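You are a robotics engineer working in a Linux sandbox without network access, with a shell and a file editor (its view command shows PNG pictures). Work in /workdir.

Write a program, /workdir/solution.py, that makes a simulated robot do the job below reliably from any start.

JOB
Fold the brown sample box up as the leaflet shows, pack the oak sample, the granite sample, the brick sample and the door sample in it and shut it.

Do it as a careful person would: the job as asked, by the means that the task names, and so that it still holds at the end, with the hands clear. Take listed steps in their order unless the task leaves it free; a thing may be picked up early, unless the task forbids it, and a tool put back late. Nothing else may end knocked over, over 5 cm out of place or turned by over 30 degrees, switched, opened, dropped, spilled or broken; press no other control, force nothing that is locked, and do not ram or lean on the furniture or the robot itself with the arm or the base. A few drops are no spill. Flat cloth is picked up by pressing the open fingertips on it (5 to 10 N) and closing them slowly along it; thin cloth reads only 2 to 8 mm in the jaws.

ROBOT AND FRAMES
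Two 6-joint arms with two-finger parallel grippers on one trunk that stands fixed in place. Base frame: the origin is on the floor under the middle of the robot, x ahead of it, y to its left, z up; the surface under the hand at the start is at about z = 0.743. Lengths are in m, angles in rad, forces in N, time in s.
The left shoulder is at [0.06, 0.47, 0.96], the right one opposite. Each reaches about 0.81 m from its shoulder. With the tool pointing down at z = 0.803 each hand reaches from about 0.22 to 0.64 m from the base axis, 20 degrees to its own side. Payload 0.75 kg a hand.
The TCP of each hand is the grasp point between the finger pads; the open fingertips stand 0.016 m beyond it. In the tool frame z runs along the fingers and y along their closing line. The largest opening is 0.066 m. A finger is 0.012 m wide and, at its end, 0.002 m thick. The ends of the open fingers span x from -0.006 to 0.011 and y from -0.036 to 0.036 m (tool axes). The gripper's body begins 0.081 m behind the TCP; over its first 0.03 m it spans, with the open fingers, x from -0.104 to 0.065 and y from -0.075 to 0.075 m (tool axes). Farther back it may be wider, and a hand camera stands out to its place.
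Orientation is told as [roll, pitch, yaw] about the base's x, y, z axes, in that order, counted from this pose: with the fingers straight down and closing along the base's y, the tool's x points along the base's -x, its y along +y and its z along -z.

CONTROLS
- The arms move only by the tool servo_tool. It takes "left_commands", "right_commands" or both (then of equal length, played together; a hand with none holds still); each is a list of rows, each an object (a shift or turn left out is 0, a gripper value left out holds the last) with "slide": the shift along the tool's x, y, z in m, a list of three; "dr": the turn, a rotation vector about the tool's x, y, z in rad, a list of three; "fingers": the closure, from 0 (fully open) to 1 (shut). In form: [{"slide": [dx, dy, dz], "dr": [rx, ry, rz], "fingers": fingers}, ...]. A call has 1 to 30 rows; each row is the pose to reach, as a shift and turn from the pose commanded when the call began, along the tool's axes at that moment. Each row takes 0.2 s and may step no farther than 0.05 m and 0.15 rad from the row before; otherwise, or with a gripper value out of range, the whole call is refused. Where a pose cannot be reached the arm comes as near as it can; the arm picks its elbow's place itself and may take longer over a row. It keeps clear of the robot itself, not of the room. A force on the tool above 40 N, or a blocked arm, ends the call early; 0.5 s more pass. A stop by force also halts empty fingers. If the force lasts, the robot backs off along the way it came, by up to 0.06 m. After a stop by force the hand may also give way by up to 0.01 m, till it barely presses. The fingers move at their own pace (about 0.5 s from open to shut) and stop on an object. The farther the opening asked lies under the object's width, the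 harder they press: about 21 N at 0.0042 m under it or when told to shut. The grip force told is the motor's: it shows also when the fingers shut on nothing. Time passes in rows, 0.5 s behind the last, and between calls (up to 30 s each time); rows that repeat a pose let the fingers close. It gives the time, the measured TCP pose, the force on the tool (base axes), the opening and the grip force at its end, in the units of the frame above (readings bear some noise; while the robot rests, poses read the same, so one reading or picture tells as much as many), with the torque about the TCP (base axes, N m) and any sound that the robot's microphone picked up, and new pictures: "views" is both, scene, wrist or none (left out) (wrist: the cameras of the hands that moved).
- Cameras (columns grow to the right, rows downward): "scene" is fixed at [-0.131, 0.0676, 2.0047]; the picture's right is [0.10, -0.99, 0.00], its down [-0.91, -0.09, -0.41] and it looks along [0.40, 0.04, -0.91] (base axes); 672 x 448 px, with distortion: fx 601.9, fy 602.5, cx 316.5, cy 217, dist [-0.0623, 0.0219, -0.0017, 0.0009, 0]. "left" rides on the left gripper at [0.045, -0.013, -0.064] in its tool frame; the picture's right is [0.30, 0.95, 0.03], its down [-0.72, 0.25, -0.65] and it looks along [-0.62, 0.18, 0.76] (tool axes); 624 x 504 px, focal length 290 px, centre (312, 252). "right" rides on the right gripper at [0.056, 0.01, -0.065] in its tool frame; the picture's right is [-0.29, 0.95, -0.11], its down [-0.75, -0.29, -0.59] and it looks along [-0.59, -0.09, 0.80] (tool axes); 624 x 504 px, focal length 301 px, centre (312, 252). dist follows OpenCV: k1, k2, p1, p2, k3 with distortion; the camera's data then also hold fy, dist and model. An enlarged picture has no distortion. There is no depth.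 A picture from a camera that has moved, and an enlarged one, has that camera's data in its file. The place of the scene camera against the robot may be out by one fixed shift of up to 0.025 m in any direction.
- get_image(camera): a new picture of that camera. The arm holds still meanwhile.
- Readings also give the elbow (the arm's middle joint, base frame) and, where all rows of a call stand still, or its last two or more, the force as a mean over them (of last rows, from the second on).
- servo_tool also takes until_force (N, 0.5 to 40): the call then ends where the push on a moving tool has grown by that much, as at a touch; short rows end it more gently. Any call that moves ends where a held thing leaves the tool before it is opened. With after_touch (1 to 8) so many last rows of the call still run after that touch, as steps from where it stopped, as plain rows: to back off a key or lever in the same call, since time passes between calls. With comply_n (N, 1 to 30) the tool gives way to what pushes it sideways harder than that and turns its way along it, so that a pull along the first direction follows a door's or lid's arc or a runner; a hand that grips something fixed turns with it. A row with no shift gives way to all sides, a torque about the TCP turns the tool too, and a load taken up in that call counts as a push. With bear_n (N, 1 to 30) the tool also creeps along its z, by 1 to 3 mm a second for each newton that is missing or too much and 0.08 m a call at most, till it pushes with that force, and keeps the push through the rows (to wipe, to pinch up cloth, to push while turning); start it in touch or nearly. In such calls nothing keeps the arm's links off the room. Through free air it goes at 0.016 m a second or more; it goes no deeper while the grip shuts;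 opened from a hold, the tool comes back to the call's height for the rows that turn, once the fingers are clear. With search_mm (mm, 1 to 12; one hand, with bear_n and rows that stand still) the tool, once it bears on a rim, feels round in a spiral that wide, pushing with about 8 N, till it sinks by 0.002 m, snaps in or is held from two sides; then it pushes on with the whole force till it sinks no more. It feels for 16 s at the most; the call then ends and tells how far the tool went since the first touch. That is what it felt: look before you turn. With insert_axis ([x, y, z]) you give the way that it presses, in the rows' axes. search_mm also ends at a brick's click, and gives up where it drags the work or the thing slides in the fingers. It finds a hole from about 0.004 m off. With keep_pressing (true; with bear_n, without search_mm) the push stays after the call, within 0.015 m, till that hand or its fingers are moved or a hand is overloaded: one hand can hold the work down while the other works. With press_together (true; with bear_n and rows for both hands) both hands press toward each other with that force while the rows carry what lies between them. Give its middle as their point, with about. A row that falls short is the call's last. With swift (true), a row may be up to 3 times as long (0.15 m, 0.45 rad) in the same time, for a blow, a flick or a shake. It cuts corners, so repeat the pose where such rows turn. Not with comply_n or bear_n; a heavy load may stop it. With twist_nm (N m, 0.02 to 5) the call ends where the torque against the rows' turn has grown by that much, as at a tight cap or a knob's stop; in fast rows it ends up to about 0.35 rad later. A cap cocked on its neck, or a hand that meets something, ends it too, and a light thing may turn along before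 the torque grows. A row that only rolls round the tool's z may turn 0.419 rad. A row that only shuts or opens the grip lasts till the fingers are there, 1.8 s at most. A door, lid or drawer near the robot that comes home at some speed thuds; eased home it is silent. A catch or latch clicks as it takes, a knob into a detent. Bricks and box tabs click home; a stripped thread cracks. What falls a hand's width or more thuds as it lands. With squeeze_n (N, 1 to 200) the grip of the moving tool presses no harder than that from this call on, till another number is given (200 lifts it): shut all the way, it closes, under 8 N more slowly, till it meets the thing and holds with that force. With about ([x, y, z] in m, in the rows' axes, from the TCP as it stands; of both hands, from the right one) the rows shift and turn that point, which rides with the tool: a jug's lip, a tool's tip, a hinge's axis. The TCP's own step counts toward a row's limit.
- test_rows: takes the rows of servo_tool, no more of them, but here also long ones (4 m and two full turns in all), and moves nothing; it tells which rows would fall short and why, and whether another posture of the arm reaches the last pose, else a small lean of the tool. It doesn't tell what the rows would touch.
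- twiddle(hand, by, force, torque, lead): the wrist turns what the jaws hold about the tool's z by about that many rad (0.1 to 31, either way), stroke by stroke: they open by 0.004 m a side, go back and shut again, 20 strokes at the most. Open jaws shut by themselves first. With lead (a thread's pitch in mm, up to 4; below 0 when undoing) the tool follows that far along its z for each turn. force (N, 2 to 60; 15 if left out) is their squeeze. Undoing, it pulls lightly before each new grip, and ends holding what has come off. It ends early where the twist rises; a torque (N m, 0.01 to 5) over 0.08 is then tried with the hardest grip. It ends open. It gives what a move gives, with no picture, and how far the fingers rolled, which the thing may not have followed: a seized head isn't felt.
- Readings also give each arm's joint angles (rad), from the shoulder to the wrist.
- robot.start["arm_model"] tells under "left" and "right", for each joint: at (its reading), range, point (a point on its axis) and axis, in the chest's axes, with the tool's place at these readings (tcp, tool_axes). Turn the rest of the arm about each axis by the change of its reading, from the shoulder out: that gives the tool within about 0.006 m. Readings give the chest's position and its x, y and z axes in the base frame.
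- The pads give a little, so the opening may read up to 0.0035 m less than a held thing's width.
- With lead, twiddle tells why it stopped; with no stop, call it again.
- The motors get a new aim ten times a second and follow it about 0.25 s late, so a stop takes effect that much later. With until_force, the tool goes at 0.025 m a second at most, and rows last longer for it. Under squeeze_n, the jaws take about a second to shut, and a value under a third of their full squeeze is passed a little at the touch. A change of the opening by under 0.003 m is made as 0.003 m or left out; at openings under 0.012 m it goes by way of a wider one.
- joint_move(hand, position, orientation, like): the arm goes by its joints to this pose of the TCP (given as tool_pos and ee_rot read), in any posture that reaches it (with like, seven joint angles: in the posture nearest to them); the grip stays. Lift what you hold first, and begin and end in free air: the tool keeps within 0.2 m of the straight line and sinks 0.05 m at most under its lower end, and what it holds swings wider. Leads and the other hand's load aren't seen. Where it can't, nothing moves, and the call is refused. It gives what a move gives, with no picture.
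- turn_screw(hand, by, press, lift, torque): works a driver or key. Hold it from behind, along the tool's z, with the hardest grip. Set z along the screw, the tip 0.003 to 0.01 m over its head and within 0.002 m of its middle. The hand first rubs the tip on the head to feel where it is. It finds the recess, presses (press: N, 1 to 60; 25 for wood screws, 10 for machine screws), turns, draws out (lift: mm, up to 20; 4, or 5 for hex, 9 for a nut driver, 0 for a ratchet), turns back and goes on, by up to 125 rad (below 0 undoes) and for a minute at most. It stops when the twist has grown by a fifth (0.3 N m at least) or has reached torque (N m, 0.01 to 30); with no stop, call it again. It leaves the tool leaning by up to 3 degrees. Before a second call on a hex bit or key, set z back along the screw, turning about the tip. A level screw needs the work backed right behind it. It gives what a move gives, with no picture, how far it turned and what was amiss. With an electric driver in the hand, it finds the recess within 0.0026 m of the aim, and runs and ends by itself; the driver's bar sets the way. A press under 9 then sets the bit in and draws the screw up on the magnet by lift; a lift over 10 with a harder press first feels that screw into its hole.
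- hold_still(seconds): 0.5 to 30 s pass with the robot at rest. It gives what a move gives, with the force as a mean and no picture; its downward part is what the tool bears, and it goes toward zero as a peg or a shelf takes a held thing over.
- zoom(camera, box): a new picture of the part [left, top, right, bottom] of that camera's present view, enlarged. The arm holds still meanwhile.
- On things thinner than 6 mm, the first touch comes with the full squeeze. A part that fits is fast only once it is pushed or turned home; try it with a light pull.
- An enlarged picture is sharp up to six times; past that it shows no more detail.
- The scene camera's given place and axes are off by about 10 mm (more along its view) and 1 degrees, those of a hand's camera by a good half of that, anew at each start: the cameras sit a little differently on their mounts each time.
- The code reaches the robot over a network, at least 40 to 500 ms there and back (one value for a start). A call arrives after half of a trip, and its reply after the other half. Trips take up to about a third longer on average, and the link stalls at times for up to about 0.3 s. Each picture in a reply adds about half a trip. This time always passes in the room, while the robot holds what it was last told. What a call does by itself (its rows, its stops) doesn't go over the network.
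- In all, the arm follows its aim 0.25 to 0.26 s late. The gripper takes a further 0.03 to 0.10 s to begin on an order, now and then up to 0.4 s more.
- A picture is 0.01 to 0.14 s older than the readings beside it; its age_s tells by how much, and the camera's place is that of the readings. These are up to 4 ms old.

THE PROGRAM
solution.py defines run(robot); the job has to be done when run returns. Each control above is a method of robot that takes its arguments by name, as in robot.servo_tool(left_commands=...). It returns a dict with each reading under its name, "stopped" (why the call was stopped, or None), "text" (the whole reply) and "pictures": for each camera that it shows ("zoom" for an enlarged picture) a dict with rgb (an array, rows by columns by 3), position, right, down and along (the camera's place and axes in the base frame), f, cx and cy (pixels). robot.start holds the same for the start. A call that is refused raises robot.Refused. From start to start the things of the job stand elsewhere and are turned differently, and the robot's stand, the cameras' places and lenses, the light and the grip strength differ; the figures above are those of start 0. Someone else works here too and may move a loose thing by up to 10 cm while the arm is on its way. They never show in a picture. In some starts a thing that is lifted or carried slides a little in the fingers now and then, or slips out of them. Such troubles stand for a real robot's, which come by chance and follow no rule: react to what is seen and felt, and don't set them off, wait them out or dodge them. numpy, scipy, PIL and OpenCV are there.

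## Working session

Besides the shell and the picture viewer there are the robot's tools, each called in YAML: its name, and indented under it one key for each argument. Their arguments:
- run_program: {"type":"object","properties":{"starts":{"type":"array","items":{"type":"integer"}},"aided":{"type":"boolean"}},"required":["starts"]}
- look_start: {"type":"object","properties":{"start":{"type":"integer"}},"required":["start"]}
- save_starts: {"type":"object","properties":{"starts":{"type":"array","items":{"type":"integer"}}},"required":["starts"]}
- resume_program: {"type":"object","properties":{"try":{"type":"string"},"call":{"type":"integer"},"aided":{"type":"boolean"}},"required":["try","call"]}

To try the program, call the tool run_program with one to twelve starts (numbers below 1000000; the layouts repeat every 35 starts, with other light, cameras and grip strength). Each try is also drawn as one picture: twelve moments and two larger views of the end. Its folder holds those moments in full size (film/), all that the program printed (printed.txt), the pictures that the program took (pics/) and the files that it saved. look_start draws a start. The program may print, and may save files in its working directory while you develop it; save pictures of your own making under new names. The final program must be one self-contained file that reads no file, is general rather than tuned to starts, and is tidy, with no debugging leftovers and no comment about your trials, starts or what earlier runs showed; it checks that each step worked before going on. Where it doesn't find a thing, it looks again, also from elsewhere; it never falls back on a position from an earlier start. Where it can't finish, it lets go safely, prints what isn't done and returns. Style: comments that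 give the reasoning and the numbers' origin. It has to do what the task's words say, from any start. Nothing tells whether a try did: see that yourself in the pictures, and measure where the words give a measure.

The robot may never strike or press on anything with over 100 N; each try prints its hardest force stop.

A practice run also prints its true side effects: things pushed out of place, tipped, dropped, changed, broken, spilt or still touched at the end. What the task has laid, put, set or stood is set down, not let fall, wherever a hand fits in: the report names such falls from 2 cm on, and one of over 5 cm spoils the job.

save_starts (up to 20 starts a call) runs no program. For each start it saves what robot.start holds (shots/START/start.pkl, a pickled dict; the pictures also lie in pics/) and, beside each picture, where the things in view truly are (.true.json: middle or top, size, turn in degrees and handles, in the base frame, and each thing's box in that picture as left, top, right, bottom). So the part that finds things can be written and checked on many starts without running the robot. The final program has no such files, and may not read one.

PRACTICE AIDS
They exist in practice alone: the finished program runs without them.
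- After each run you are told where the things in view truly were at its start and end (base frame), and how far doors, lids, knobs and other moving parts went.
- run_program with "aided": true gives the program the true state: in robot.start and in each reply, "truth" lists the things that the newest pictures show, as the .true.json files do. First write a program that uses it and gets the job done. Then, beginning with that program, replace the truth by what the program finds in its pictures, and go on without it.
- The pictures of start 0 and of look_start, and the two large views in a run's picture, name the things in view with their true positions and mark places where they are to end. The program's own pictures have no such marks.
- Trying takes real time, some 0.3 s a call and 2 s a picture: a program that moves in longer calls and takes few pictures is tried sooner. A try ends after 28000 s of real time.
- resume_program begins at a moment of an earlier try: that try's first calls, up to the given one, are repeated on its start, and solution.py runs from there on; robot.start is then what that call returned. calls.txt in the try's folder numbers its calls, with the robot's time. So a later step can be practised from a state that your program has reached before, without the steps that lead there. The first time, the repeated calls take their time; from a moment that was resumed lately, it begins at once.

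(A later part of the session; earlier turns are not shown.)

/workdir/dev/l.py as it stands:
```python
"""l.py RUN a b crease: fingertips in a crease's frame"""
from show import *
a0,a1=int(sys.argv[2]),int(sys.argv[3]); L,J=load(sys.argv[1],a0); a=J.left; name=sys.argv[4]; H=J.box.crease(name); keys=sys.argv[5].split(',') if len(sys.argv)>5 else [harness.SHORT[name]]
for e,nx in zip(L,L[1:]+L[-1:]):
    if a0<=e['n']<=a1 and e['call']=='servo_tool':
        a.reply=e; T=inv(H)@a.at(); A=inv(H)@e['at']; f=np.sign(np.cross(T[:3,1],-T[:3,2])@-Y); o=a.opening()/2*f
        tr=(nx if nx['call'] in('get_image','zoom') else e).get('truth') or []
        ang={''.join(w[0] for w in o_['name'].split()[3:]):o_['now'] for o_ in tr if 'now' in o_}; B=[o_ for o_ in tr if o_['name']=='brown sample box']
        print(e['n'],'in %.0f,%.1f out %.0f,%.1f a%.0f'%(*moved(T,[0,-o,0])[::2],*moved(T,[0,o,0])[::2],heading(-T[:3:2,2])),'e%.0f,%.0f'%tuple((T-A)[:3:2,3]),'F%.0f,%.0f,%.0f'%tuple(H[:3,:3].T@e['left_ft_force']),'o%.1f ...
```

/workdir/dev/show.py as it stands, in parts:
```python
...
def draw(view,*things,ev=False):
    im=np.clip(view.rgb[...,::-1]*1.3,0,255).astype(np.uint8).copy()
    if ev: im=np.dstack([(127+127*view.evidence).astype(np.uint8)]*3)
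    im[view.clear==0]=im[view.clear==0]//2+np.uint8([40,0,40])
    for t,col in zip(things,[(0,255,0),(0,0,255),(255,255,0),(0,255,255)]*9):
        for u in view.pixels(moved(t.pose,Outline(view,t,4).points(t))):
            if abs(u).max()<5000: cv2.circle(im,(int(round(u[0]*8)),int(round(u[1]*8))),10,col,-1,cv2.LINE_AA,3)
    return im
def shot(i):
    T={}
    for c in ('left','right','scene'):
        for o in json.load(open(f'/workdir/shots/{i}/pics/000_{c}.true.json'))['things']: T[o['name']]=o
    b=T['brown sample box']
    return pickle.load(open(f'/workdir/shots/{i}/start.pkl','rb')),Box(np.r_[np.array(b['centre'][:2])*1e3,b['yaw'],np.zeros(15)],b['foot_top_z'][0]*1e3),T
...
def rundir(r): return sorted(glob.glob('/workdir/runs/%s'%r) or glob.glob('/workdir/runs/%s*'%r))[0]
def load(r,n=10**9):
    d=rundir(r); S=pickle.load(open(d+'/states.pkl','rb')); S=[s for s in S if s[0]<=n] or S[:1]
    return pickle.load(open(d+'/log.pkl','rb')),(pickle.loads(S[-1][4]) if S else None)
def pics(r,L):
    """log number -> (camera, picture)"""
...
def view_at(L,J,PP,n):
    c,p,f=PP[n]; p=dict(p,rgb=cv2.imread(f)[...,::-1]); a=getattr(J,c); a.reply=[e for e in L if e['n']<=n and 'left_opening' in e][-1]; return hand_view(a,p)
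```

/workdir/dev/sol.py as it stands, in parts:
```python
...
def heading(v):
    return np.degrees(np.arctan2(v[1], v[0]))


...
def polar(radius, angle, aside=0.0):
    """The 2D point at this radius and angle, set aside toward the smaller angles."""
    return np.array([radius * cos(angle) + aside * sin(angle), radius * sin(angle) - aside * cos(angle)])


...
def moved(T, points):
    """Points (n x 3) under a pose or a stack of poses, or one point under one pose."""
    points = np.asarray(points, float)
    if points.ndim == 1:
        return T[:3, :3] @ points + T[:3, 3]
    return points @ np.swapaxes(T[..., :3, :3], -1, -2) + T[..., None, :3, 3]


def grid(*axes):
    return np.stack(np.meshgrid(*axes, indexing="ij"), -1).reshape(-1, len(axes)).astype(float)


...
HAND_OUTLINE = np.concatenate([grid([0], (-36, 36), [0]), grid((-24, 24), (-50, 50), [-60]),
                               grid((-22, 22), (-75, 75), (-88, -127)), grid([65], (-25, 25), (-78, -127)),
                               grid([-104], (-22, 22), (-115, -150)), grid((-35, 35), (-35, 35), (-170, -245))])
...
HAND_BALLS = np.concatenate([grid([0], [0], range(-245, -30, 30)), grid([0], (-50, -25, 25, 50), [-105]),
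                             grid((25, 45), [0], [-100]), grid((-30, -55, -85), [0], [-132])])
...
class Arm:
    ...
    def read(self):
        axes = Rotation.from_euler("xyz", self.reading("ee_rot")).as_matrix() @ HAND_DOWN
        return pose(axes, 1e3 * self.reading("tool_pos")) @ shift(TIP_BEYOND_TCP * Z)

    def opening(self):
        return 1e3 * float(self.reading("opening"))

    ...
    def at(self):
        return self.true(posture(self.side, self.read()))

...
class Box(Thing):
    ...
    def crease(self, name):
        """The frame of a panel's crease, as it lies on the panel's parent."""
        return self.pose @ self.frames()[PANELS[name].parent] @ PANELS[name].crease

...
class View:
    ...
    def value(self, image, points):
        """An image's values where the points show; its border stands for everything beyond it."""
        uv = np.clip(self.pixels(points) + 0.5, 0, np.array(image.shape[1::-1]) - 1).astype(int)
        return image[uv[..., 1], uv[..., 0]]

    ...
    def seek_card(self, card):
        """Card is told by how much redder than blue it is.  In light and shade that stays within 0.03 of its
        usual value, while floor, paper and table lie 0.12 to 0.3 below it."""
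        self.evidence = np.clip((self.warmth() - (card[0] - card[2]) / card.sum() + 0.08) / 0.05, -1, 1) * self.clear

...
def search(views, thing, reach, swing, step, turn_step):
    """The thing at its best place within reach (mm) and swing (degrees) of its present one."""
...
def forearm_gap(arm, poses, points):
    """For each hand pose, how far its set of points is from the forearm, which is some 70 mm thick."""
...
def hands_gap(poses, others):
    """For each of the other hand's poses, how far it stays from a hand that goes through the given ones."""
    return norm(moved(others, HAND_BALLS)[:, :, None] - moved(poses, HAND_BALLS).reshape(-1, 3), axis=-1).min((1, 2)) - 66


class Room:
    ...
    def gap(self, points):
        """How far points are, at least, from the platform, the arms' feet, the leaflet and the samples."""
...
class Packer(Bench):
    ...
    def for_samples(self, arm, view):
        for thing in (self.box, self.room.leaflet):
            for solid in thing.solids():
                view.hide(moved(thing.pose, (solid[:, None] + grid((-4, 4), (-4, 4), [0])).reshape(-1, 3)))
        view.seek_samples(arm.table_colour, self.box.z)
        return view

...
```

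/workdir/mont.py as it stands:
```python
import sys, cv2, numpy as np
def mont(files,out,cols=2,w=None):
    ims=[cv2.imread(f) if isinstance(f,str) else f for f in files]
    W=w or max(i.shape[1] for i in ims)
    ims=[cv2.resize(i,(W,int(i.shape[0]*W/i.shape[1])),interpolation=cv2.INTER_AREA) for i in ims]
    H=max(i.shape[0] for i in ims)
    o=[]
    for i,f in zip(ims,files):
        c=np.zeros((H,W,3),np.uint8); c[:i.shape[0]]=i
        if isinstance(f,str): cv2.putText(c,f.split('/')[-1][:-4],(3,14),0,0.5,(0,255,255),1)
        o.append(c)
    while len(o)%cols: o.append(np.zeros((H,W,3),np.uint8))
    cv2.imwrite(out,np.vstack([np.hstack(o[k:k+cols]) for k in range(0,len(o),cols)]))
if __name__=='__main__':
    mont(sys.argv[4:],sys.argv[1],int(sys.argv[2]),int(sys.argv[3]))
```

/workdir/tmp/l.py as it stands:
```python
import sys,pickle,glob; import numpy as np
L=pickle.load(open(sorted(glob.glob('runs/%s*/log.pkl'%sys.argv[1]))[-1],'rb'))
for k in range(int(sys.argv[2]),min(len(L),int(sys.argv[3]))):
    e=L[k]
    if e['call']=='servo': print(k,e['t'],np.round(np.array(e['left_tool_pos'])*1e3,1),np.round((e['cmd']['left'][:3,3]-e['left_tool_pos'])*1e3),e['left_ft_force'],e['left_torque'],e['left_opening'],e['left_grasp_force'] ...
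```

```bash
cd /workdir && cat > dev/r.py <<'E'
"""r.py RUN [k]: the k-th roll_front, compact"""
from show import *
import re
for r in sys.argv[1:]:
    r,k,a,b=(r.split(':')+['0','0','99'][len(r.split(':'))-1:])
    txt=open(rundir(r)+'/log.txt').read().split('\n'); i=[i for i,l in enumerate(txt) if re.search(r's +roll_front',l)][int(k)]
    n0=int(txt[i].split()[0])
    for l in txt[i+1:]:
        if 'choose' in l: n0=int(l.split()[0])
        elif not re.search(r's   ',l): break
    L,J=load(r,n0); A=J.left; H=J.box.crease('front wall'); B0=None; out=[]; print('==',r,n0)
    es=[e for e in L if e['n']>n0+4]
    for j,e in enumerate(es):
        if e['call']=='get_image': break
        A.reply=e; T=inv(H)@A.at(); f=np.sign(np.cross(T[:3,1],-T[:3,2])@-Y); o=A.opening()/2*f
        ang={''.join(w[0] for w in o_['name'].split()[3:]):o_['now'] for o_ in e.get('truth') or [] if 'now' in o_}; B=[moved(inv(H),np.array(o_['centre'])*1e3) for o_ in e.get('truth') or [] if o_['name']=='brown sample box']
        if B0 is None and B: B0=B[0]
        d=(B[0]-B0)*[1,0,0] if B else np.zeros(3)
        if int(a)<=j<int(b): print(j,'i%.0f,%.0f o%.0f,%.0f a%.0f'%(*(moved(T,[0,-o,0])-d)[::2],*(moved(T,[0,o,0])-d)[::2],heading(-T[:3:2,2])),'F%.0f'%e['left_ft_force'][2],'g%.0f'%e['left_grasp_force'],*['%.0f'%ang[k] for k in ('fw','wt','iw') if k in ang],'B%.0f'%d[0],'CLICK'*('click' in e['text']))
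E
./py dev/r.py 074_start14:0:0:38 074_start7:0:0:12 074_start12:0:0:12 074_start10:0:0:12 074_start1:0:0:12 074_start0:0:26:42
```

```text
== 074_start14 320
0 i37,65 o59,45 a49 F-1 g0 49 1 0 B0 
1 i37,68 o60,48 a49 F-2 g0 49 1 0 B0 
2 i37,68 o60,48 a49 F-2 g0 49 1 0 B0 
3 i37,66 o59,47 a49 F-2 g0 49 1 0 B0 
4 i47,57 o49,56 a49 F1 g28 49 0 0 B0 
5 i-11,61 o-11,63 a159 F18 g28 83 66 11 B6 
6 i-13,60 o-12,62 a162 F19 g28 84 69 11 B6 
7 i-26,46 o-20,60 a157 F10 g6 91 71 9 B6 
8 i-34,34 o-20,61 a152 F12 g6 91 69 10 B6 
9 i-47,29 o-20,60 a138 F12 g5 91 71 12 B5 
10 i-70,28 o-20,57 a120 F8 g3 91 81 10 B5 
11 i-82,51 o-22,57 a95 F5 g0 91 84 9 B6 
12 i-77,74 o-21,53 a69 F9 g0 91 97 10 B5 
13 i-62,74 o-24,54 a62 F7 g0 90 93 7 B5 
14 i-44,69 o-24,58 a62 F5 g0 86 88 6 B5 
15 i-39,63 o-23,58 a72 F2 g0 84 90 7 B5 
16 i-39,59 o-22,58 a84 F3 g0 83 90 7 B5 
17 i-40,58 o-22,57 a88 F3 g0 83 90 7 B5 
18 i-41,52 o-24,55 a100 F1 g0 84 93 9 B4 
19 i-41,52 o-25,59 a114 F3 g0 84 93 10 B5 
20 i-43,55 o-10,70 a115 F1 g0 85 91 8 B7 
21 i-46,55 o10,77 a111 F-1 g0 86 90 8 B9 
22 i-46,55 o20,62 a96 F4 g0 84 90 10 B11 
23 i-46,54 o19,39 a77 F3 g0 84 90 9 B11 
24 i-46,54 o17,34 a72 F3 g0 84 90 9 B11 
25 i-45,49 o5,35 a74 F1 g2 84 93 12 B13 
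26 i-37,46 o4,38 a80 F4 g3 85 89 24 B6 
27 i-34,37 o2,36 a88 F3 g1 88 95 31 B4 
28 i-31,27 o1,27 a90 F0 g4 89 97 44 B-1 
29 i-31,26 o1,26 a90 F5 g3 89 97 44 B-1 
30 i-25,17 o2,19 a94 F4 g3 89 96 60 B-3 
31 i-24,13 o3,16 a96 F4 g2 89 97 62 B-3 
32 i-24,13 o3,15 a96 F4 g2 89 97 62 B-3 
33 i-19,12 o2,15 a97 F11 g23 90 80 85 B-3 
34 i-7,12 o1,12 a91 F7 g28 90 71 109 B-6 
35 i-7,13 o1,13 a90 F7 g28 90 71 109 B-6 
36 i-7,12 o2,12 a95 F8 g28 90 77 104 B-6 
37 i-7,11 o3,12 a98 F26 g28 90 79 101 B-6 CLICK
== 074_start7 375
0 i53,50 o54,49 a43 F-0 g32 42 -0 0 B0 
1 i-4,70 o-3,71 a128 F9 g32 83 27 17 B5 
2 i-12,61 o-11,63 a161 F20 g32 84 66 13 B5 
3 i-21,46 o-15,61 a157 F12 g6 87 69 12 B5 
4 i-33,31 o-19,57 a152 F11 g5 91 77 14 B5 
5 i-49,25 o-20,58 a138 F4 g3 91 77 10 B5 
6 i-69,31 o-20,60 a120 F5 g2 90 74 9 B5 
7 i-80,52 o-20,58 a95 F3 g0 90 78 10 B3 
8 i-76,77 o-20,56 a69 F12 g0 91 85 13 B3 
9 i-59,74 o-20,54 a62 F8 g0 89 94 10 B2 
10 i-41,67 o-21,56 a62 F6 g0 87 88 9 B1 
11 i-32,64 o-15,58 a72 F3 g0 81 87 10 B1 
== 074_start12 363
0 i44,61 o64,39 a43 F-2 g0 43 0 0 B0 
1 i53,51 o55,50 a43 F0 g34 43 -0 -0 B0 
2 i-5,69 o-3,71 a127 F8 g33 86 24 16 B5 
3 i-13,61 o-13,63 a161 F25 g34 88 51 24 B5 
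4 i-24,45 o-17,60 a156 F14 g7 91 56 30 B5 
5 i-30,35 o-18,59 a153 F11 g7 91 60 26 B5 
6 i-49,27 o-19,59 a137 F9 g5 91 62 24 B5 
7 i-69,30 o-19,59 a120 F7 g3 91 65 23 B5 
8 i-80,52 o-20,58 a95 F17 g0 91 68 25 B5 
9 i-75,78 o-20,57 a69 F19 g0 91 70 26 B5 
10 i-56,76 o-18,57 a63 F13 g0 89 76 24 B3 
11 i-39,64 o-19,54 a62 F8 g0 88 87 21 B3 
== 074_start10 308
0 i54,50 o55,49 a43 F1 g34 42 1 0 B0 
1 i-2,70 o-1,71 a128 F10 g32 83 26 18 B5 
2 i-12,62 o-11,64 a161 F23 g33 86 56 19 B5 
3 i-21,48 o-15,63 a157 F17 g9 90 59 17 B5 
4 i-33,31 o-18,58 a151 F13 g8 91 77 15 B5 
5 i-45,28 o-17,58 a138 F10 g6 91 79 14 B4 
6 i-69,29 o-18,58 a119 F7 g3 91 80 13 B4 
7 i-80,52 o-19,57 a95 F14 g1 91 81 14 B4 
8 i-75,77 o-19,56 a69 F13 g0 91 89 15 B4 
9 i-60,73 o-22,53 a62 F7 g0 89 96 13 B4 
10 i-44,67 o-24,56 a62 F6 g0 86 89 14 B4 
11 i-40,64 o-23,59 a72 F1 g0 84 87 12 B7 
== 074_start1 362
0 i47,57 o49,56 a50 F-0 g33 49 1 1 B0 
1 i-13,64 o-13,65 a159 F19 g33 88 41 30 B6 
2 i-14,63 o-14,65 a162 F21 g32 88 42 32 B6 
3 i-24,49 o-18,64 a157 F12 g7 92 44 29 B7 
4 i-31,38 o-19,62 a152 F19 g10 92 44 36 B7 
5 i-47,29 o-19,60 a137 F20 g9 91 43 49 B7 
6 i-69,31 o-19,59 a120 F16 g5 91 46 49 B6 
7 i-79,53 o-20,59 a96 F16 g2 91 48 50 B5 
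8 i-73,77 o-19,57 a69 F27 g0 91 46 68 B5 
9 i-56,74 o-18,55 a63 F26 g0 91 46 80 B3 
10 i-36,64 o-17,54 a62 F24 g0 91 49 78 B-1 
11 i-35,59 o-18,54 a72 F7 g0 91 52 76 B-1 
== 074_start0 320
26 i-27,19 o2,21 a94 F7 g3 90 98 54 B-1 
27 i-23,15 o3,18 a96 F3 g3 90 98 61 B-2 
28 i-23,15 o3,18 a96 F7 g3 90 98 61 B-2 
29 i-23,15 o3,18 a96 F7 g3 90 98 61 B-2 
30 i-22,14 o2,18 a97 F23 g19 90 93 67 B-2 
31 i-18,15 o2,15 a91 F12 g20 89 84 82 B-2 
32 i-16,15 o2,15 a90 F12 g16 89 78 90 B-2 
33 i-20,83 o26,83 a90 F-3 g7 48 50 51 B-8 
34 i-25,137 o20,137 a90 F-2 g7 45 46 50 B-2 
35 i-25,137 o20,137 a90 F-4 g6 45 46 50 B-2 
36 i-84,187 o-22,207 a110 F-2 g0 43 47 44 B3 
```

```bash
cd /workdir && ./py dev/r.py 074_start0:1:0:36 | awk 'NR<6 || NR%3==0 || NR>29'; ./py dev/r.py 074_start10:0:30:42; ./lg 074_start5 120 | head -4 | cut -c1-400; grep choose runs/074_start5/log.txt | tail -7; ./py dev/l.py 074_start5 172 186 "near side"
```

```text
== 074_start0 368
0 i26,54 o27,56 a130 F2 g21 39 50 41 B0 
1 i13,52 o14,54 a160 F11 g21 46 66 46 B-24 
2 i8,40 o14,54 a156 F5 g5 46 65 47 B-27 
3 i-1,32 o12,57 a153 F-3 g1 47 63 46 B-28 
4 i-16,26 o12,59 a138 F-2 g1 47 60 44 B-28 
7 i-43,79 o13,57 a69 F1 g0 46 61 45 B-29 
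10 i-5,62 o13,56 a71 F-0 g0 31 64 50 B-29 
13 i-8,51 o11,54 a100 F-2 g0 34 67 51 B-29 
16 i-5,54 o50,76 a111 F-2 g0 41 57 44 B-29 
19 i-7,54 o55,34 a72 F0 g0 39 54 41 B-27 
22 i1,34 o36,33 a88 F-1 g0 42 46 36 B-37 
25 i12,15 o39,18 a96 F10 g3 38 53 36 B-38 
28 i13,15 o39,16 a91 F9 g17 35 58 34 B-35 
29 i14,16 o38,16 a90 F12 g18 34 57 32 B-35 
30 i5,84 o49,84 a90 F-2 g0 41 50 33 B-32 
31 i-50,187 o12,207 a110 F-1 g0 41 50 33 B-32 
== 074_start10 308
30 i-6,15 o2,15 a90 F7 g33 90 72 109 B-6 
31 i-6,14 o2,15 a96 F8 g33 90 77 103 B-5 
32 i-7,14 o2,15 a98 F35 g33 90 80 100 B-4 CLICK
33 i-7,14 o2,15 a98 F5 g33 90 81 100 B-4 
34 i-29,49 o11,54 a98 F-2 g0 90 80 99 B-4 
35 i-29,138 o10,143 a98 F-3 g0 90 80 99 B-4 
36 i-29,140 o10,145 a98 F-4 g0 90 80 99 B-4 
37 i-73,182 o-10,201 a109 F-2 g0 90 80 99 B-4 
== 074_start5
left!; @146 274 411 14 rs=26/26 0.99 F36
bend far side 139; @165 277 412 13 rs=83/83 1.00 F18
pry_up near side; slide_to [380 420 16]; @176 380 422 15 rs=80/83 0.80 F6
146 333s    choose [274. 411.  14.] -16 1 lee 23
165 393s    choose [380. 420.  16.] 16 1 lee 1
176 424s    choose [380. 422.  15.] 16 1 lee 1
194 461s    choose [380. 422.  15.] 16 1 lee 1
209 494s    choose [380. 422.  15.] 16 1 lee 1
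224 528s    choose [380. 422.  15.] 16 1 lee 1
239 562s    choose [380. 422.  15.] 16 1 lee 1
172 in -315,77.1 out -279,77.9 a91 e-1,-1 F-0,-0,-4 o36.0 g0 B-193,8,-1 t0
173 in -204,159.5 out -211,178.2 a119 e0,-0 F-4,1,-0 o66.0 g0 -0 B-193,8,-1 t0
175 in -96,188.2 out -92,189.4 a83 e-1,1 F-2,2,1 o66.0 g0 -0 B-193,8,-1 t0
177 in -109,72.2 out -43,68.1 a87 e0,46 F-1,0,2 o66.0 g0 -0 B-193,8,-1 t0
178 in -107,25.8 out -42,21.9 a87 e2,-1 F0,0,1 o66.0 g0 -0 B-193,8,-1 t0
180 in -108,25.6 out -42,21.7 a87 e1,-1 F-0,0,2 o66.0 g0 -0 B-193,8,-1 t0
181 in -107,11.5 out -42,7.6 a87 e1,0 F-1,1,2 o66.0 g0 -0 B-193,8,-1 t0
182 in -108,11.1 out -43,6.7 a87 e0,-0 F-0,-1,2 o66.0 g0 -0 B-193,8,-1 t0
183 in -107,10.3 out -42,6.1 a87 e1,-1 F1,-3,1 o66.0 g0 -0 B-193,8,-1 t0
184 in -108,10.6 out -42,6.9 a87 e1,-1 F2,-2,1 o66.0 g0 -0 B-193,8,-1 t0
185 in -109,4.4 out -43,0.6 a87 e-0,3 F6,-3,30 o66.0 g0 -0 B-193,8,-1 t0
186 in -109,4.7 out -43,0.6 a86 e-0,3 F-1,0,7 o65.8 g0 -0 B-193,8,-1 t0
```

```bash
cd /workdir && f(){ ./py dev/l.py "$@" | sed -E 's/,-?[0-9]+,-?[0-9]+ t/ t/' ; }; f 074_start7 352 355 "front wall"; f 074_start10 297 300 "front wall"; f 074_start12 314 319 "front wall";  f 074_start12 338 342 "front wall"; f 074_start14 290 304 "front wall"; grep -h "STOP.*force" runs/074_start{0,7,10,12}/log.txt | cut -c1-40 | tr '\n' ' '
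```

```text
353 in 52,27.1 out 52,27.1 a82 e-6,3 F2,4,3 o2.0 g33 48 B-17 t45
354 in 32,39.8 out 32,39.8 a131 e-0,7 F-0,-0,28 o2.0 g32 45 B-35 t4
355 in 31,47.2 out 31,47.2 a133 e2,15 F-2,-1,4 o2.0 g32 45 B-39 t6
297 in 47,14.7 out 47,14.7 a43 e-20,9 F-8,-4,24 o1.9 g33 84 B14 t84
299 in 54,26.5 out 54,26.5 a82 e-3,3 F-1,4,5 o1.9 g33 48 B-12 t44
300 in 33,38.3 out 33,38.3 a131 e1,5 F-0,-2,5 o1.8 g33 44 B-33 t4
314 in -12,78.2 out -12,88.3 a108 e-0,15 F-1,0,1 o65.8 g0 0 B-77 t0
315 in -12,62.5 out -12,72.6 a108 e-0,-1 F0,1,3 o65.8 g0 0 B-77 t0
317 in -13,65.1 out -13,69.3 a108 e-1,-1 F-0,0,1 o27.9 g0 0 B-77 t0
318 in 0,42.0 out 1,47.8 a111 e12,17 F-5,-8,34 o28.3 g2 12 B-75 t11
319 in 0,42.8 out 1,48.4 a111 e12,17 F-4,-3,8 o27.7 g0 12 B-75 t12
338 in 49,13.6 out 49,13.6 a43 e-18,6 F-14,-5,33 o1.8 g34 84 B12 t84
339 in 49,13.4 out 49,13.4 a43 e-19,8 F-9,-4,22 o1.8 g33 84 B13 t84
341 in 54,26.9 out 54,26.9 a82 e-4,3 F0,2,6 o2.0 g33 48 B-13 t45
342 in 32,36.4 out 32,36.4 a131 e-0,4 F-1,-2,9 o2.0 g33 44 B-32 t3
290 in -82,71.0 out -82,70.5 a90 e-1,-2 F0,1,1 o45.9 g0 -0 B-87 t0
291 in -82,33.4 out -82,32.8 a90 e-1,0 F-0,1,1 o45.9 g0 -0 B-87 t0
292 in -82,32.3 out -82,32.3 a90 e-1,-1 F-0,2,4 o1.9 g29 0 B-87 t0
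293 in -107,33.4 out -107,33.4 a90 e1,0 F0,-4,0 o1.9 g28 0 B-112 t0
294 in -109,77.2 out -108,76.6 a90 e-0,-1 F1,0,-3 o35.9 g0 -0 B-112 t0
295 in -121,181.0 out -61,207.2 a114 e-1,1 F1,-8,-2 o66.0 g0 -0 B-112 t0
297 in -7,216.1 out 58,201.5 a77 e0,0 F3,6,1 o66.0 g0 -0 B-112 t0
299 in -37,62.2 out -37,71.8 a108 e-0,-1 F0,0,2 o66.0 g0 -0 B-112 t0
300 in -37,62.0 out -37,71.6 a108 e-0,-2 F-1,1,2 o66.0 g0 -0 B-112 t0
302 in -38,63.5 out -38,67.4 a108 e-1,-3 F-0,-2,2 o27.9 g0 -0 B-112 t0
303 in -38,26.4 out -38,30.4 a108 e-1,0 F0,1,2 o27.9 g0 -0 B-112 t0
304 in -38,27.9 out -38,28.2 a108 e-1,-0 F-1,-1,7 o1.9 g28 0 B-113 t0
125 277s    STOP stopped in row 1 (left  300 749s    STOP stopped in row 8 (left  176 402s    STOP stopped in row 1 (left  189 436s    STOP stopped in row 10 (left 355 842s    STOP stopped in row 2 (left  300 778s    STOP stopped in row 15 (left 346 880s    STOP stopped in row 4 (left  319 851s    STOP stopped in row 2 (left  342 914s    STOP stopped in row 15 (left 
```

```bash
cd /workdir && f(){ ./py dev/l.py "$@" | sed -E 's/,-?[0-9]+,-?[0-9]+ t/ t/' ; }; ./lg 074_start12 150 | head -9 | cut -c1-200; f 074_start12 191 195 "near side"; f 074_start14 104 109 "far side";  f 074_start0 119 125 "far side"; f 074_start0 136 139 "far side"; f 074_start7 172 176 "near side"; f 074_start7 186 189 "near side"
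```

```text
== 074_start12
@150 346 361 13 rs=83/82 0.99 F11
pry_up near side; slide_to [395 380 24]; @162 394 380 25 0.80 F9
@189 401 382 25 ls=21/12 0.79 F34; bend near side 139; @195 SETBACK in bend the fingers have not got hold of the card
@200 407 386 25 ls=19/17 0.79 F5; bend near side 139; slide_to [395 380 24]; in_place 0.56; @211 394 380 24 0.80 F6
@216 SETBACK in bend the fingers have not got hold of the card; @221 401 385 25 0.80 F4
bend near side 139; @239 405 384 26 rs=80/81 ls=81/83 0.15 F18
turn_ear far front ear 141; slide_to [365 320 8]; in_place 0.59; @250 366 318 7 rs=83/82 0.93 F7
@272 373 320 6 rfe=82/82 0.96 F8; turn_ear near front ear 141; @301 363 326 9 rs=81/82 lfe=83/82 0.94 F8
191 in 1,28.6 out 67,28.7 a90 e1,-1 F0,-0,1 o65.9 g0 12 B-101 t0
193 in 8,28.7 out 60,28.6 a90 e1,-1 F0,-0,2 o51.9 g0 12 B-101 t0
194 in -0,41.2 out -0,41.2 a90 e-0,-0 F2,-3,1 o0.0 g24 17 B-108 t0
195 in -0,41.2 out -0,41.2 a90 e-0,-0 F2,-2,1 o0.0 g25 17 B-108 t0
104 in 6,28.1 out 57,28.2 a90 e-1,-1 F1,-0,1 o51.7 g0 18 B-89 t0
105 in 5,26.7 out 56,26.4 a90 e-2,-3 F-7,1,1 o51.7 g0 18 B-89 t0
106 in 7,30.2 out 59,30.1 a90 e0,1 F-7,1,2 o51.7 g0 18 B-89 t0
107 in 7,29.8 out 59,29.7 a90 e0,0 F-4,1,1 o51.7 g0 18 B-89 t0
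108 in -3,40.7 out 4,40.8 a90 e0,-1 F8,-0,-2 o7.5 g16 60 B-113 t1
109 in -4,41.0 out 4,41.0 a90 e-0,-1 F8,-0,-1 o7.5 g16 60 B-113 t1
119 in -6,2.2 out 54,8.5 a96 e1,0 F2,-2,26 o60.5 g12 15 B-98 t0
120 in -6,2.1 out 54,10.4 a98 e1,0 F2,-2,28 o60.2 g12 17 B-98 t0
121 in -6,2.1 out 53,12.6 a100 e1,0 F2,-3,25 o60.0 g12 19 B-98 t0
122 in -6,2.5 out 52,16.8 a104 e1,1 F2,-2,26 o59.8 g12 24 B-98 t0
123 in -6,2.5 out 51,21.7 a109 e1,1 F2,-3,25 o59.5 g11 29 B-98 t0
124 in -6,2.4 out 48,26.2 a114 e1,0 F-1,2,31 o58.8 g13 35 B-98 t0
125 in -2,4.1 out 50,31.8 a118 e5,2 F-1,1,-1 o58.8 g0 14 B-100 t0
136 in -5,23.0 out 61,23.1 a90 e1,-0 F0,-1,2 o66.0 g0 14 B-100 t0
137 in 2,42.1 out 8,42.1 a90 e5,-1 F3,-5,-1 o6.0 g17 67 B-113 t1
138 in -2,42.9 out 4,42.9 a90 e1,-0 F4,-3,-1 o6.0 g16 67 B-116 t1
139 in -2,42.7 out 4,42.7 a90 e1,-0 F4,-4,-1 o6.0 g16 67 B-116 t1
172 in -3,1.9 out 51,19.6 a108 e4,-0 F8,-7,30 o56.9 g13 22 B-98 t0
173 in -3,2.1 out 49,24.5 a113 e4,0 F4,-6,25 o56.9 g12 27 B-98 t0
174 in -3,2.4 out 47,29.3 a118 e5,0 F6,-7,28 o56.6 g10 33 B-98 t0
175 in -3,2.5 out 44,33.4 a123 e5,0 F5,-6,27 o56.2 g9 38 B-98 t0
176 in -0,3.1 out 39,34.9 a129 e6,-1 F-1,0,4 o50.7 g0 14 B-101 t0
186 in -5,22.6 out 61,22.4 a90 e1,-1 F-1,1,1 o65.9 g0 14 B-99 t0
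188 in -5,22.6 out 61,22.4 a90 e1,-1 F-1,1,2 o65.9 g0 14 B-99 t0
189 in -0,2.8 out 50,2.6 a90 e25,-40 F2,2,4 o50.3 g0 13 B-105 t0
```

```bash
cd /workdir && ./lg 074_start14 840 xxx | cut -c1-330; ./lg 074_start7 850 xxx | cut -c1-300 | head -3; ./lg 074_start12 690 xxx | cut -c1-600 | head -4
```

```text
== 074_start14
@844 424 217 -7 0.92 F9
shut; close_lid; choose [424 217 -8] 0 1 lee 10; steady [504 452 916] 66 0 None [502 432 844] 66 0 [[508 123 746]; @881 422 218 -8 bw=87/88 l=89/94 lf=100/86 rs=86/90 ls=93/90 rfe=86/90 lbe=90/90 0.95 F21
@881 SETBACK in shut the lid does not stay shut; let_go; @885 423 219 -8 0.96 F8
shut; close_lid; choose [423 219 -8] 8 1 lee 10; steady [450 141 899] 66 0 None [459 134 825] 66 0 [[506 124 746]; ! right hand out of reach, approached as far as the arm can: row 3 (row 3: the arm would meet the other arm; short by 0.012 m and 0 rad); @909 SETBACK in close_lid a pose was out of reach
let_go; ! right hand out of reach, approached as far as the arm can: row 8 (row 8: the arm would meet the other arm; short by 0.007 m and 0 rad); ! right hand out of reach, approached as far as the arm can: row 2 (row 2: the arm would meet the other arm; short by 0.014 m and 0.035 rad); let_go; ! right hand out of reach, approac
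real 1749s cpu 177s
== 074_start7
steady [541 445 913] 66 0 None [535 428 841] 66 0 [[493 125 737]; ! right hand out of reach, approached as far as the arm can: row 4 (row 4: the arm would meet the other arm; short by 0.006 m and 0.017 rad); @877 SETBACK in close_lid a pose was out of reach
let_go; @886 425 232 -17 bw=86/87 l=82/81 lf=98/93 lfe=87/90 0.89 F8
== 074_start12
@698 438 241 16 (d-1,-8,1 t35) iw=100/95 0.85 F6
choose [438 241 16] 0 -1 lee 15; @713 435 241 16 b=1 bw=36/36 lf=61/63 ls=90/89 0.00 F7
place_tray; choose [435 241 16] 0 1 lee 17; in_place 0.66; pack 1; lay_in_tray [323 32 37] [3 0 7]; take left [323 32 37] [3 0 7]; @718 SETBACK in take a sample is no longer where it was
```

```bash
cd /workdir && cat > tmp/a.py <<'E'
from show import *
for r,ns in (('074_start14',(907,909,911,912,915)),('074_start7',(876,877,902,903))):
    L,J=load(r,ns[0]); B=inv(J.box.pose)
    for e in L:
        if e['n'] in ns and 'left_tool_pos' in e:
            J.left.reply=J.right.reply=e; l,rr=J.left.read(),J.right.read()
            d=norm(moved(l,HAND_BALLS)[:,None]-moved(rr,HAND_BALLS),axis=-1); i,j=np.unravel_index(d.argmin(),d.shape)
            print(e['n'],(B@l)[:3,3].round(),(B@l)[:3,2],(B@l)[:3,0],(B@rr)[:3,3].round(),(B@rr)[:3,2],(B@rr)[:3,0],'gap read %.0f true %.0f'%(d.min()-66,hands_gap(J.left.at()[None],J.right.at()[None])[0]),HAND_BALLS[i],HAND_BALLS[j],'fore %.0f'%forearm_gap(J.left,l[None],moved(rr,HAND_OUTLINE)[None])[0],'meet' in e['text'])
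L,J=load('074_start12',713); PP=pics('074_start12',L); print(sorted(k for k in PP if 700<k<740 or 150<k<200))
ims=[]
for n in (160,162,189):
    L,J=load('074_start12',n+2); v=view_at(L,J,PP,n); v.seek_card(J.left.card_colour); ims.append(draw(v,J.box))
L,J=load('074_start12',713)
for n in (716,718):
    v=view_at(L,J,PP,n); J.for_samples(J.left,v); ims.append(draw(v,*J.room.samples))
ims.append(draw(v,*J.room.samples,ev=True))
cv2.imwrite('tmp/m.png',cv2.resize(np.vstack([np.hstack(ims[:3]),np.hstack(ims[3:])]),None,fx=.75,fy=.75,interpolation=cv2.INTER_AREA))
print([s.values for s in J.room.samples])
E
./py tmp/a.py; grep -E "sample \[" runs/074_start12/log.txt | head -9 | cut -c1-130
```

```text
907 [ 57. -55.  73.] [ 0.2  0.7 -0.7] [-1.   0.1 -0.1] [-82. -67.  62.] [ 0.3  0.7 -0.7] [-0.2 -0.7 -0.7] gap read 4 true 7 [  45.    0. -100.] [   0.  -50. -105.] fore -4 False
909 [ 59. -59.  69.] [ 0.2  0.4 -0.9] [-1.   0.1 -0.2] [-83. -69.  74.] [ 0.2  0.7 -0.7] [-0.2 -0.7 -0.7] gap read 18 true 22 [  45.    0. -100.] [   0.  -50. -105.] fore 19 True
911 [ 50. -81. 106.] [ 0.2  0.4 -0.9] [-1.   0.1 -0.2] [-89. -86. 111.] [ 0.3  0.7 -0.7] [-0.2 -0.6 -0.7] gap read 15 true 19 [  45.    0. -100.] [   0.  -50. -105.] fore 13 True
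912 [ 50. -81. 106.] [ 0.2  0.4 -0.9] [-1.   0.1 -0.2] [-89. -86. 111.] [ 0.3  0.7 -0.7] [-0.2 -0.6 -0.7] gap read 15 true 19 [  45.    0. -100.] [   0.  -50. -105.] fore 13 False
915 [ 45. -96. 147.] [ 0.2  0.4 -0.9] [-1.   0.1 -0.2] [-89. -95. 108.] [ 0.3  0.7 -0.7] [-0.3 -0.7 -0.7] gap read 20 true 21 [  45.    0. -100.] [   0.  -50. -105.] fore 35 False
876 [ 53. -59.  75.] [ 0.   0.4 -0.9] [-1.  0. -0.] [-86. -74.  65.] [ 0.2  0.7 -0.7] [-0.3 -0.6 -0.7] gap read 30 true 33 [  45.    0. -100.] [   0.  -50. -105.] fore 39 False
877 [ 53. -59.  75.] [ 0.   0.4 -0.9] [-1.  0. -0.] [-83. -90.  94.] [ 0.2  0.6 -0.7] [-0.3 -0.7 -0.7] gap read 36 true 38 [  45.    0. -100.] [   0.  -50. -105.] fore 17 True
902 [ 52. -60.  72.] [ 0.   0.4 -0.9] [-1.  0. -0.] [-86. -74.  65.] [ 0.2  0.7 -0.7] [-0.3 -0.6 -0.7] gap read 29 true 32 [  45.    0. -100.] [   0.  -50. -105.] fore 37 False
903 [ 52. -60.  72.] [ 0.   0.4 -0.9] [-1.  0. -0.] [-82. -91.  97.] [ 0.3  0.6 -0.7] [-0.3 -0.7 -0.7] gap read 37 true 39 [  45.    0. -100.] [   0.  -50. -105.] fore 13 True
[153, 160, 162, 164, 187, 189, 192, 198, 707, 709, 711, 713, 715, 718, 721, 723, 726, 728, 731, 735, 738]
67 189s   sample [428.2  80.4  78.4  58.5  39.9  20.5] 83 1.00 True brick d[3. 6.] 0 size[60. 39. 19.]
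67 189s   sample [323.   31.9  36.7  72.   43.1  20.5] 104 0.95 True oak s d[1. 7.] 2 size[72. 46. 21.]
67 189s   sample [506.1   5.2  82.9  69.4  48.1  20.5] 62 1.00 True door  d[2. 5.] 1 size[70. 48. 17.]
67 189s   sample [509.3 100.9  60.5  61.   43.6  20.5] 52 0.88 True grani d[0. 6.] 1 size[65. 45. 20.]
67 189s   sample [ 618.3 -262.7   72.9   64.1   46.1   20.5] 23 0.23 False -
731 1998s    sample [427.9  80.4  78.6  58.8  40.1  20.5] 83 0.99 True brick d[3. 6.] 1 size[60. 39. 19.]
731 1998s    sample [322.9  31.7  36.8  71.3  43.1  20.5] 110 0.99 True oak s d[1. 7.] 2 size[72. 46. 21.]
731 1998s    sample [505.9   5.3  82.8  69.5  48.1  20.5] 62 0.98 True door  d[2. 5.] 1 size[70. 48. 17.]
731 1998s    sample [509.6 101.3  60.3  61.6  44.   20.5] 53 0.90 True grani d[1. 6.] 0 size[65. 45. 20.]Traceback (most recent call last):
  File "/workdir/tmp/a.py", line 15, in <module>
    v=view_at(L,J,PP,n); J.for_samples(J.left,v); ims.append(draw(v,*J.room.samples))
  File "/workdir/dev/show.py", line 36, in view_at
    c,p,f=PP[n]; p=dict(p,rgb=cv2.imread(f)[...,::-1]); a=getattr(J,c); a.reply=[e for e in L if e['n']<=n and 'left_opening' in e][-1]; return hand_view(a,p)
          ~~^^^
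KeyError: 716
```

```bash
cd /workdir && sed -i 's/for n in (716,718)/for n in (715,718)/' tmp/a.py && ./py tmp/a.py | tail -1
```

```text
[array([428.2,  80.4,  78.4,  58.5,  39.9,  20.5]), array([323. ,  31.9,  36.7,  72. ,  43.1,  20.5]), array([506.1,   5.2,  82.9,  69.4,  48.1,  20.5]), array([509.3, 100.9,  60.5,  61. ,  43.6,  20.5])]
```

View /workdir/tmp/m.png

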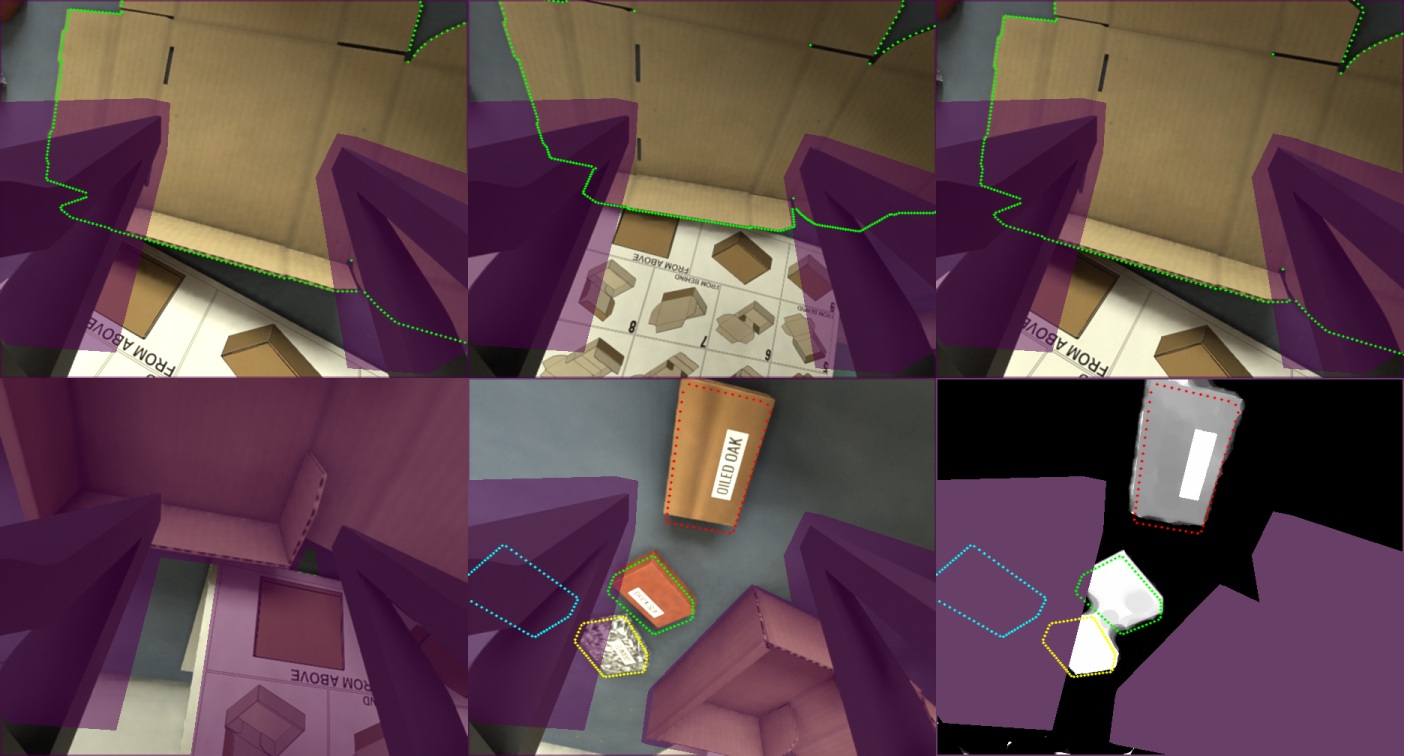

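```bash
cd /workdir && cat > tmp/a.py <<'E'
from show import *
for r in sorted(glob.glob('runs/074_*')):
    r=r[5:]; L,J=load(r,100); PP=pics(r,L); i=int(r.split('start')[1]); _,b,T=shot(i); o=[]
    oak=np.array(T['oak sample']['centre'])*1e3
    s=min(J.room.samples,key=lambda s:norm(s.values[:2]-oak[:2]))
    for arm in (J.left,J.right):
        R=[];Tb=[]
        for n in PP:
            if PP[n][0]!=arm.side or n>75: continue
            v=view_at(L,J,PP,n); J.for_samples(arm,v); t=np.log(v.rgb/arm.table_colour)@(1,0,-1)
            p=moved(s.pose,grid(range(-24,25,6),range(-12,13,6),[20])); ok=v.value(v.clear,p)>0
            if ok.mean()>.6: R.append(np.median(v.value(t,p[ok])))
            p=np.concatenate([moved(x.pose,np.array([(*polar(62,a),0) for a in range(0,360,10)])) for x in J.room.samples]); p=p[J.room.gap(p)>25]; ok=v.value(v.clear,p)>0
            Tb+=list(v.value(t,p[ok]))
        o.append('%s card %.2f oak %s table %s'%(arm.side[0],np.log(arm.card_colour/arm.table_colour)@(1,0,-1),'%.2f %.2f'%(min(R),np.median(R)) if R else '-',' '.join('%.2f'%x for x in np.percentile(Tb,(50,80,92)))))
    print(i,*o)
E
./py tmp/a.py
```

```text
0 l card 0.69 oak 0.90 0.92 table 0.02 0.09 0.62 r card 0.70 oak 0.99 1.01 table 0.01 0.05 0.38
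1 l card 0.84 oak 1.14 1.14 table 0.01 0.04 0.13 r card 0.82 oak 1.08 1.11 table 0.02 0.04 0.05
10 l card 0.68 oak 1.10 1.15 table 0.00 0.04 0.26 r card 0.69 oak 1.12 1.16 table 0.00 0.03 0.05
12 l card 0.62 oak - table -0.04 -0.01 0.05 r card 0.72 oak 1.01 1.01 table 0.00 0.02 0.05
14 l card 0.73 oak 0.95 0.95 table 0.04 0.11 0.22 r card 0.88 oak 1.19 1.23 table 0.05 0.10 0.16
15 l card 0.86 oak 1.23 1.23 table 0.01 0.17 0.37 r card 0.79 oak 1.07 1.09 table 0.04 0.12 0.23
5 l card 0.63 oak 0.89 0.93 table 0.03 0.32 0.61 r card 0.69 oak 1.10 1.10 table -0.00 0.06 0.62
7 l card 0.66 oak 1.07 1.07 table 0.00 0.16 1.05 r card 0.64 oak 1.02 1.03 table 0.01 0.03 0.06
```

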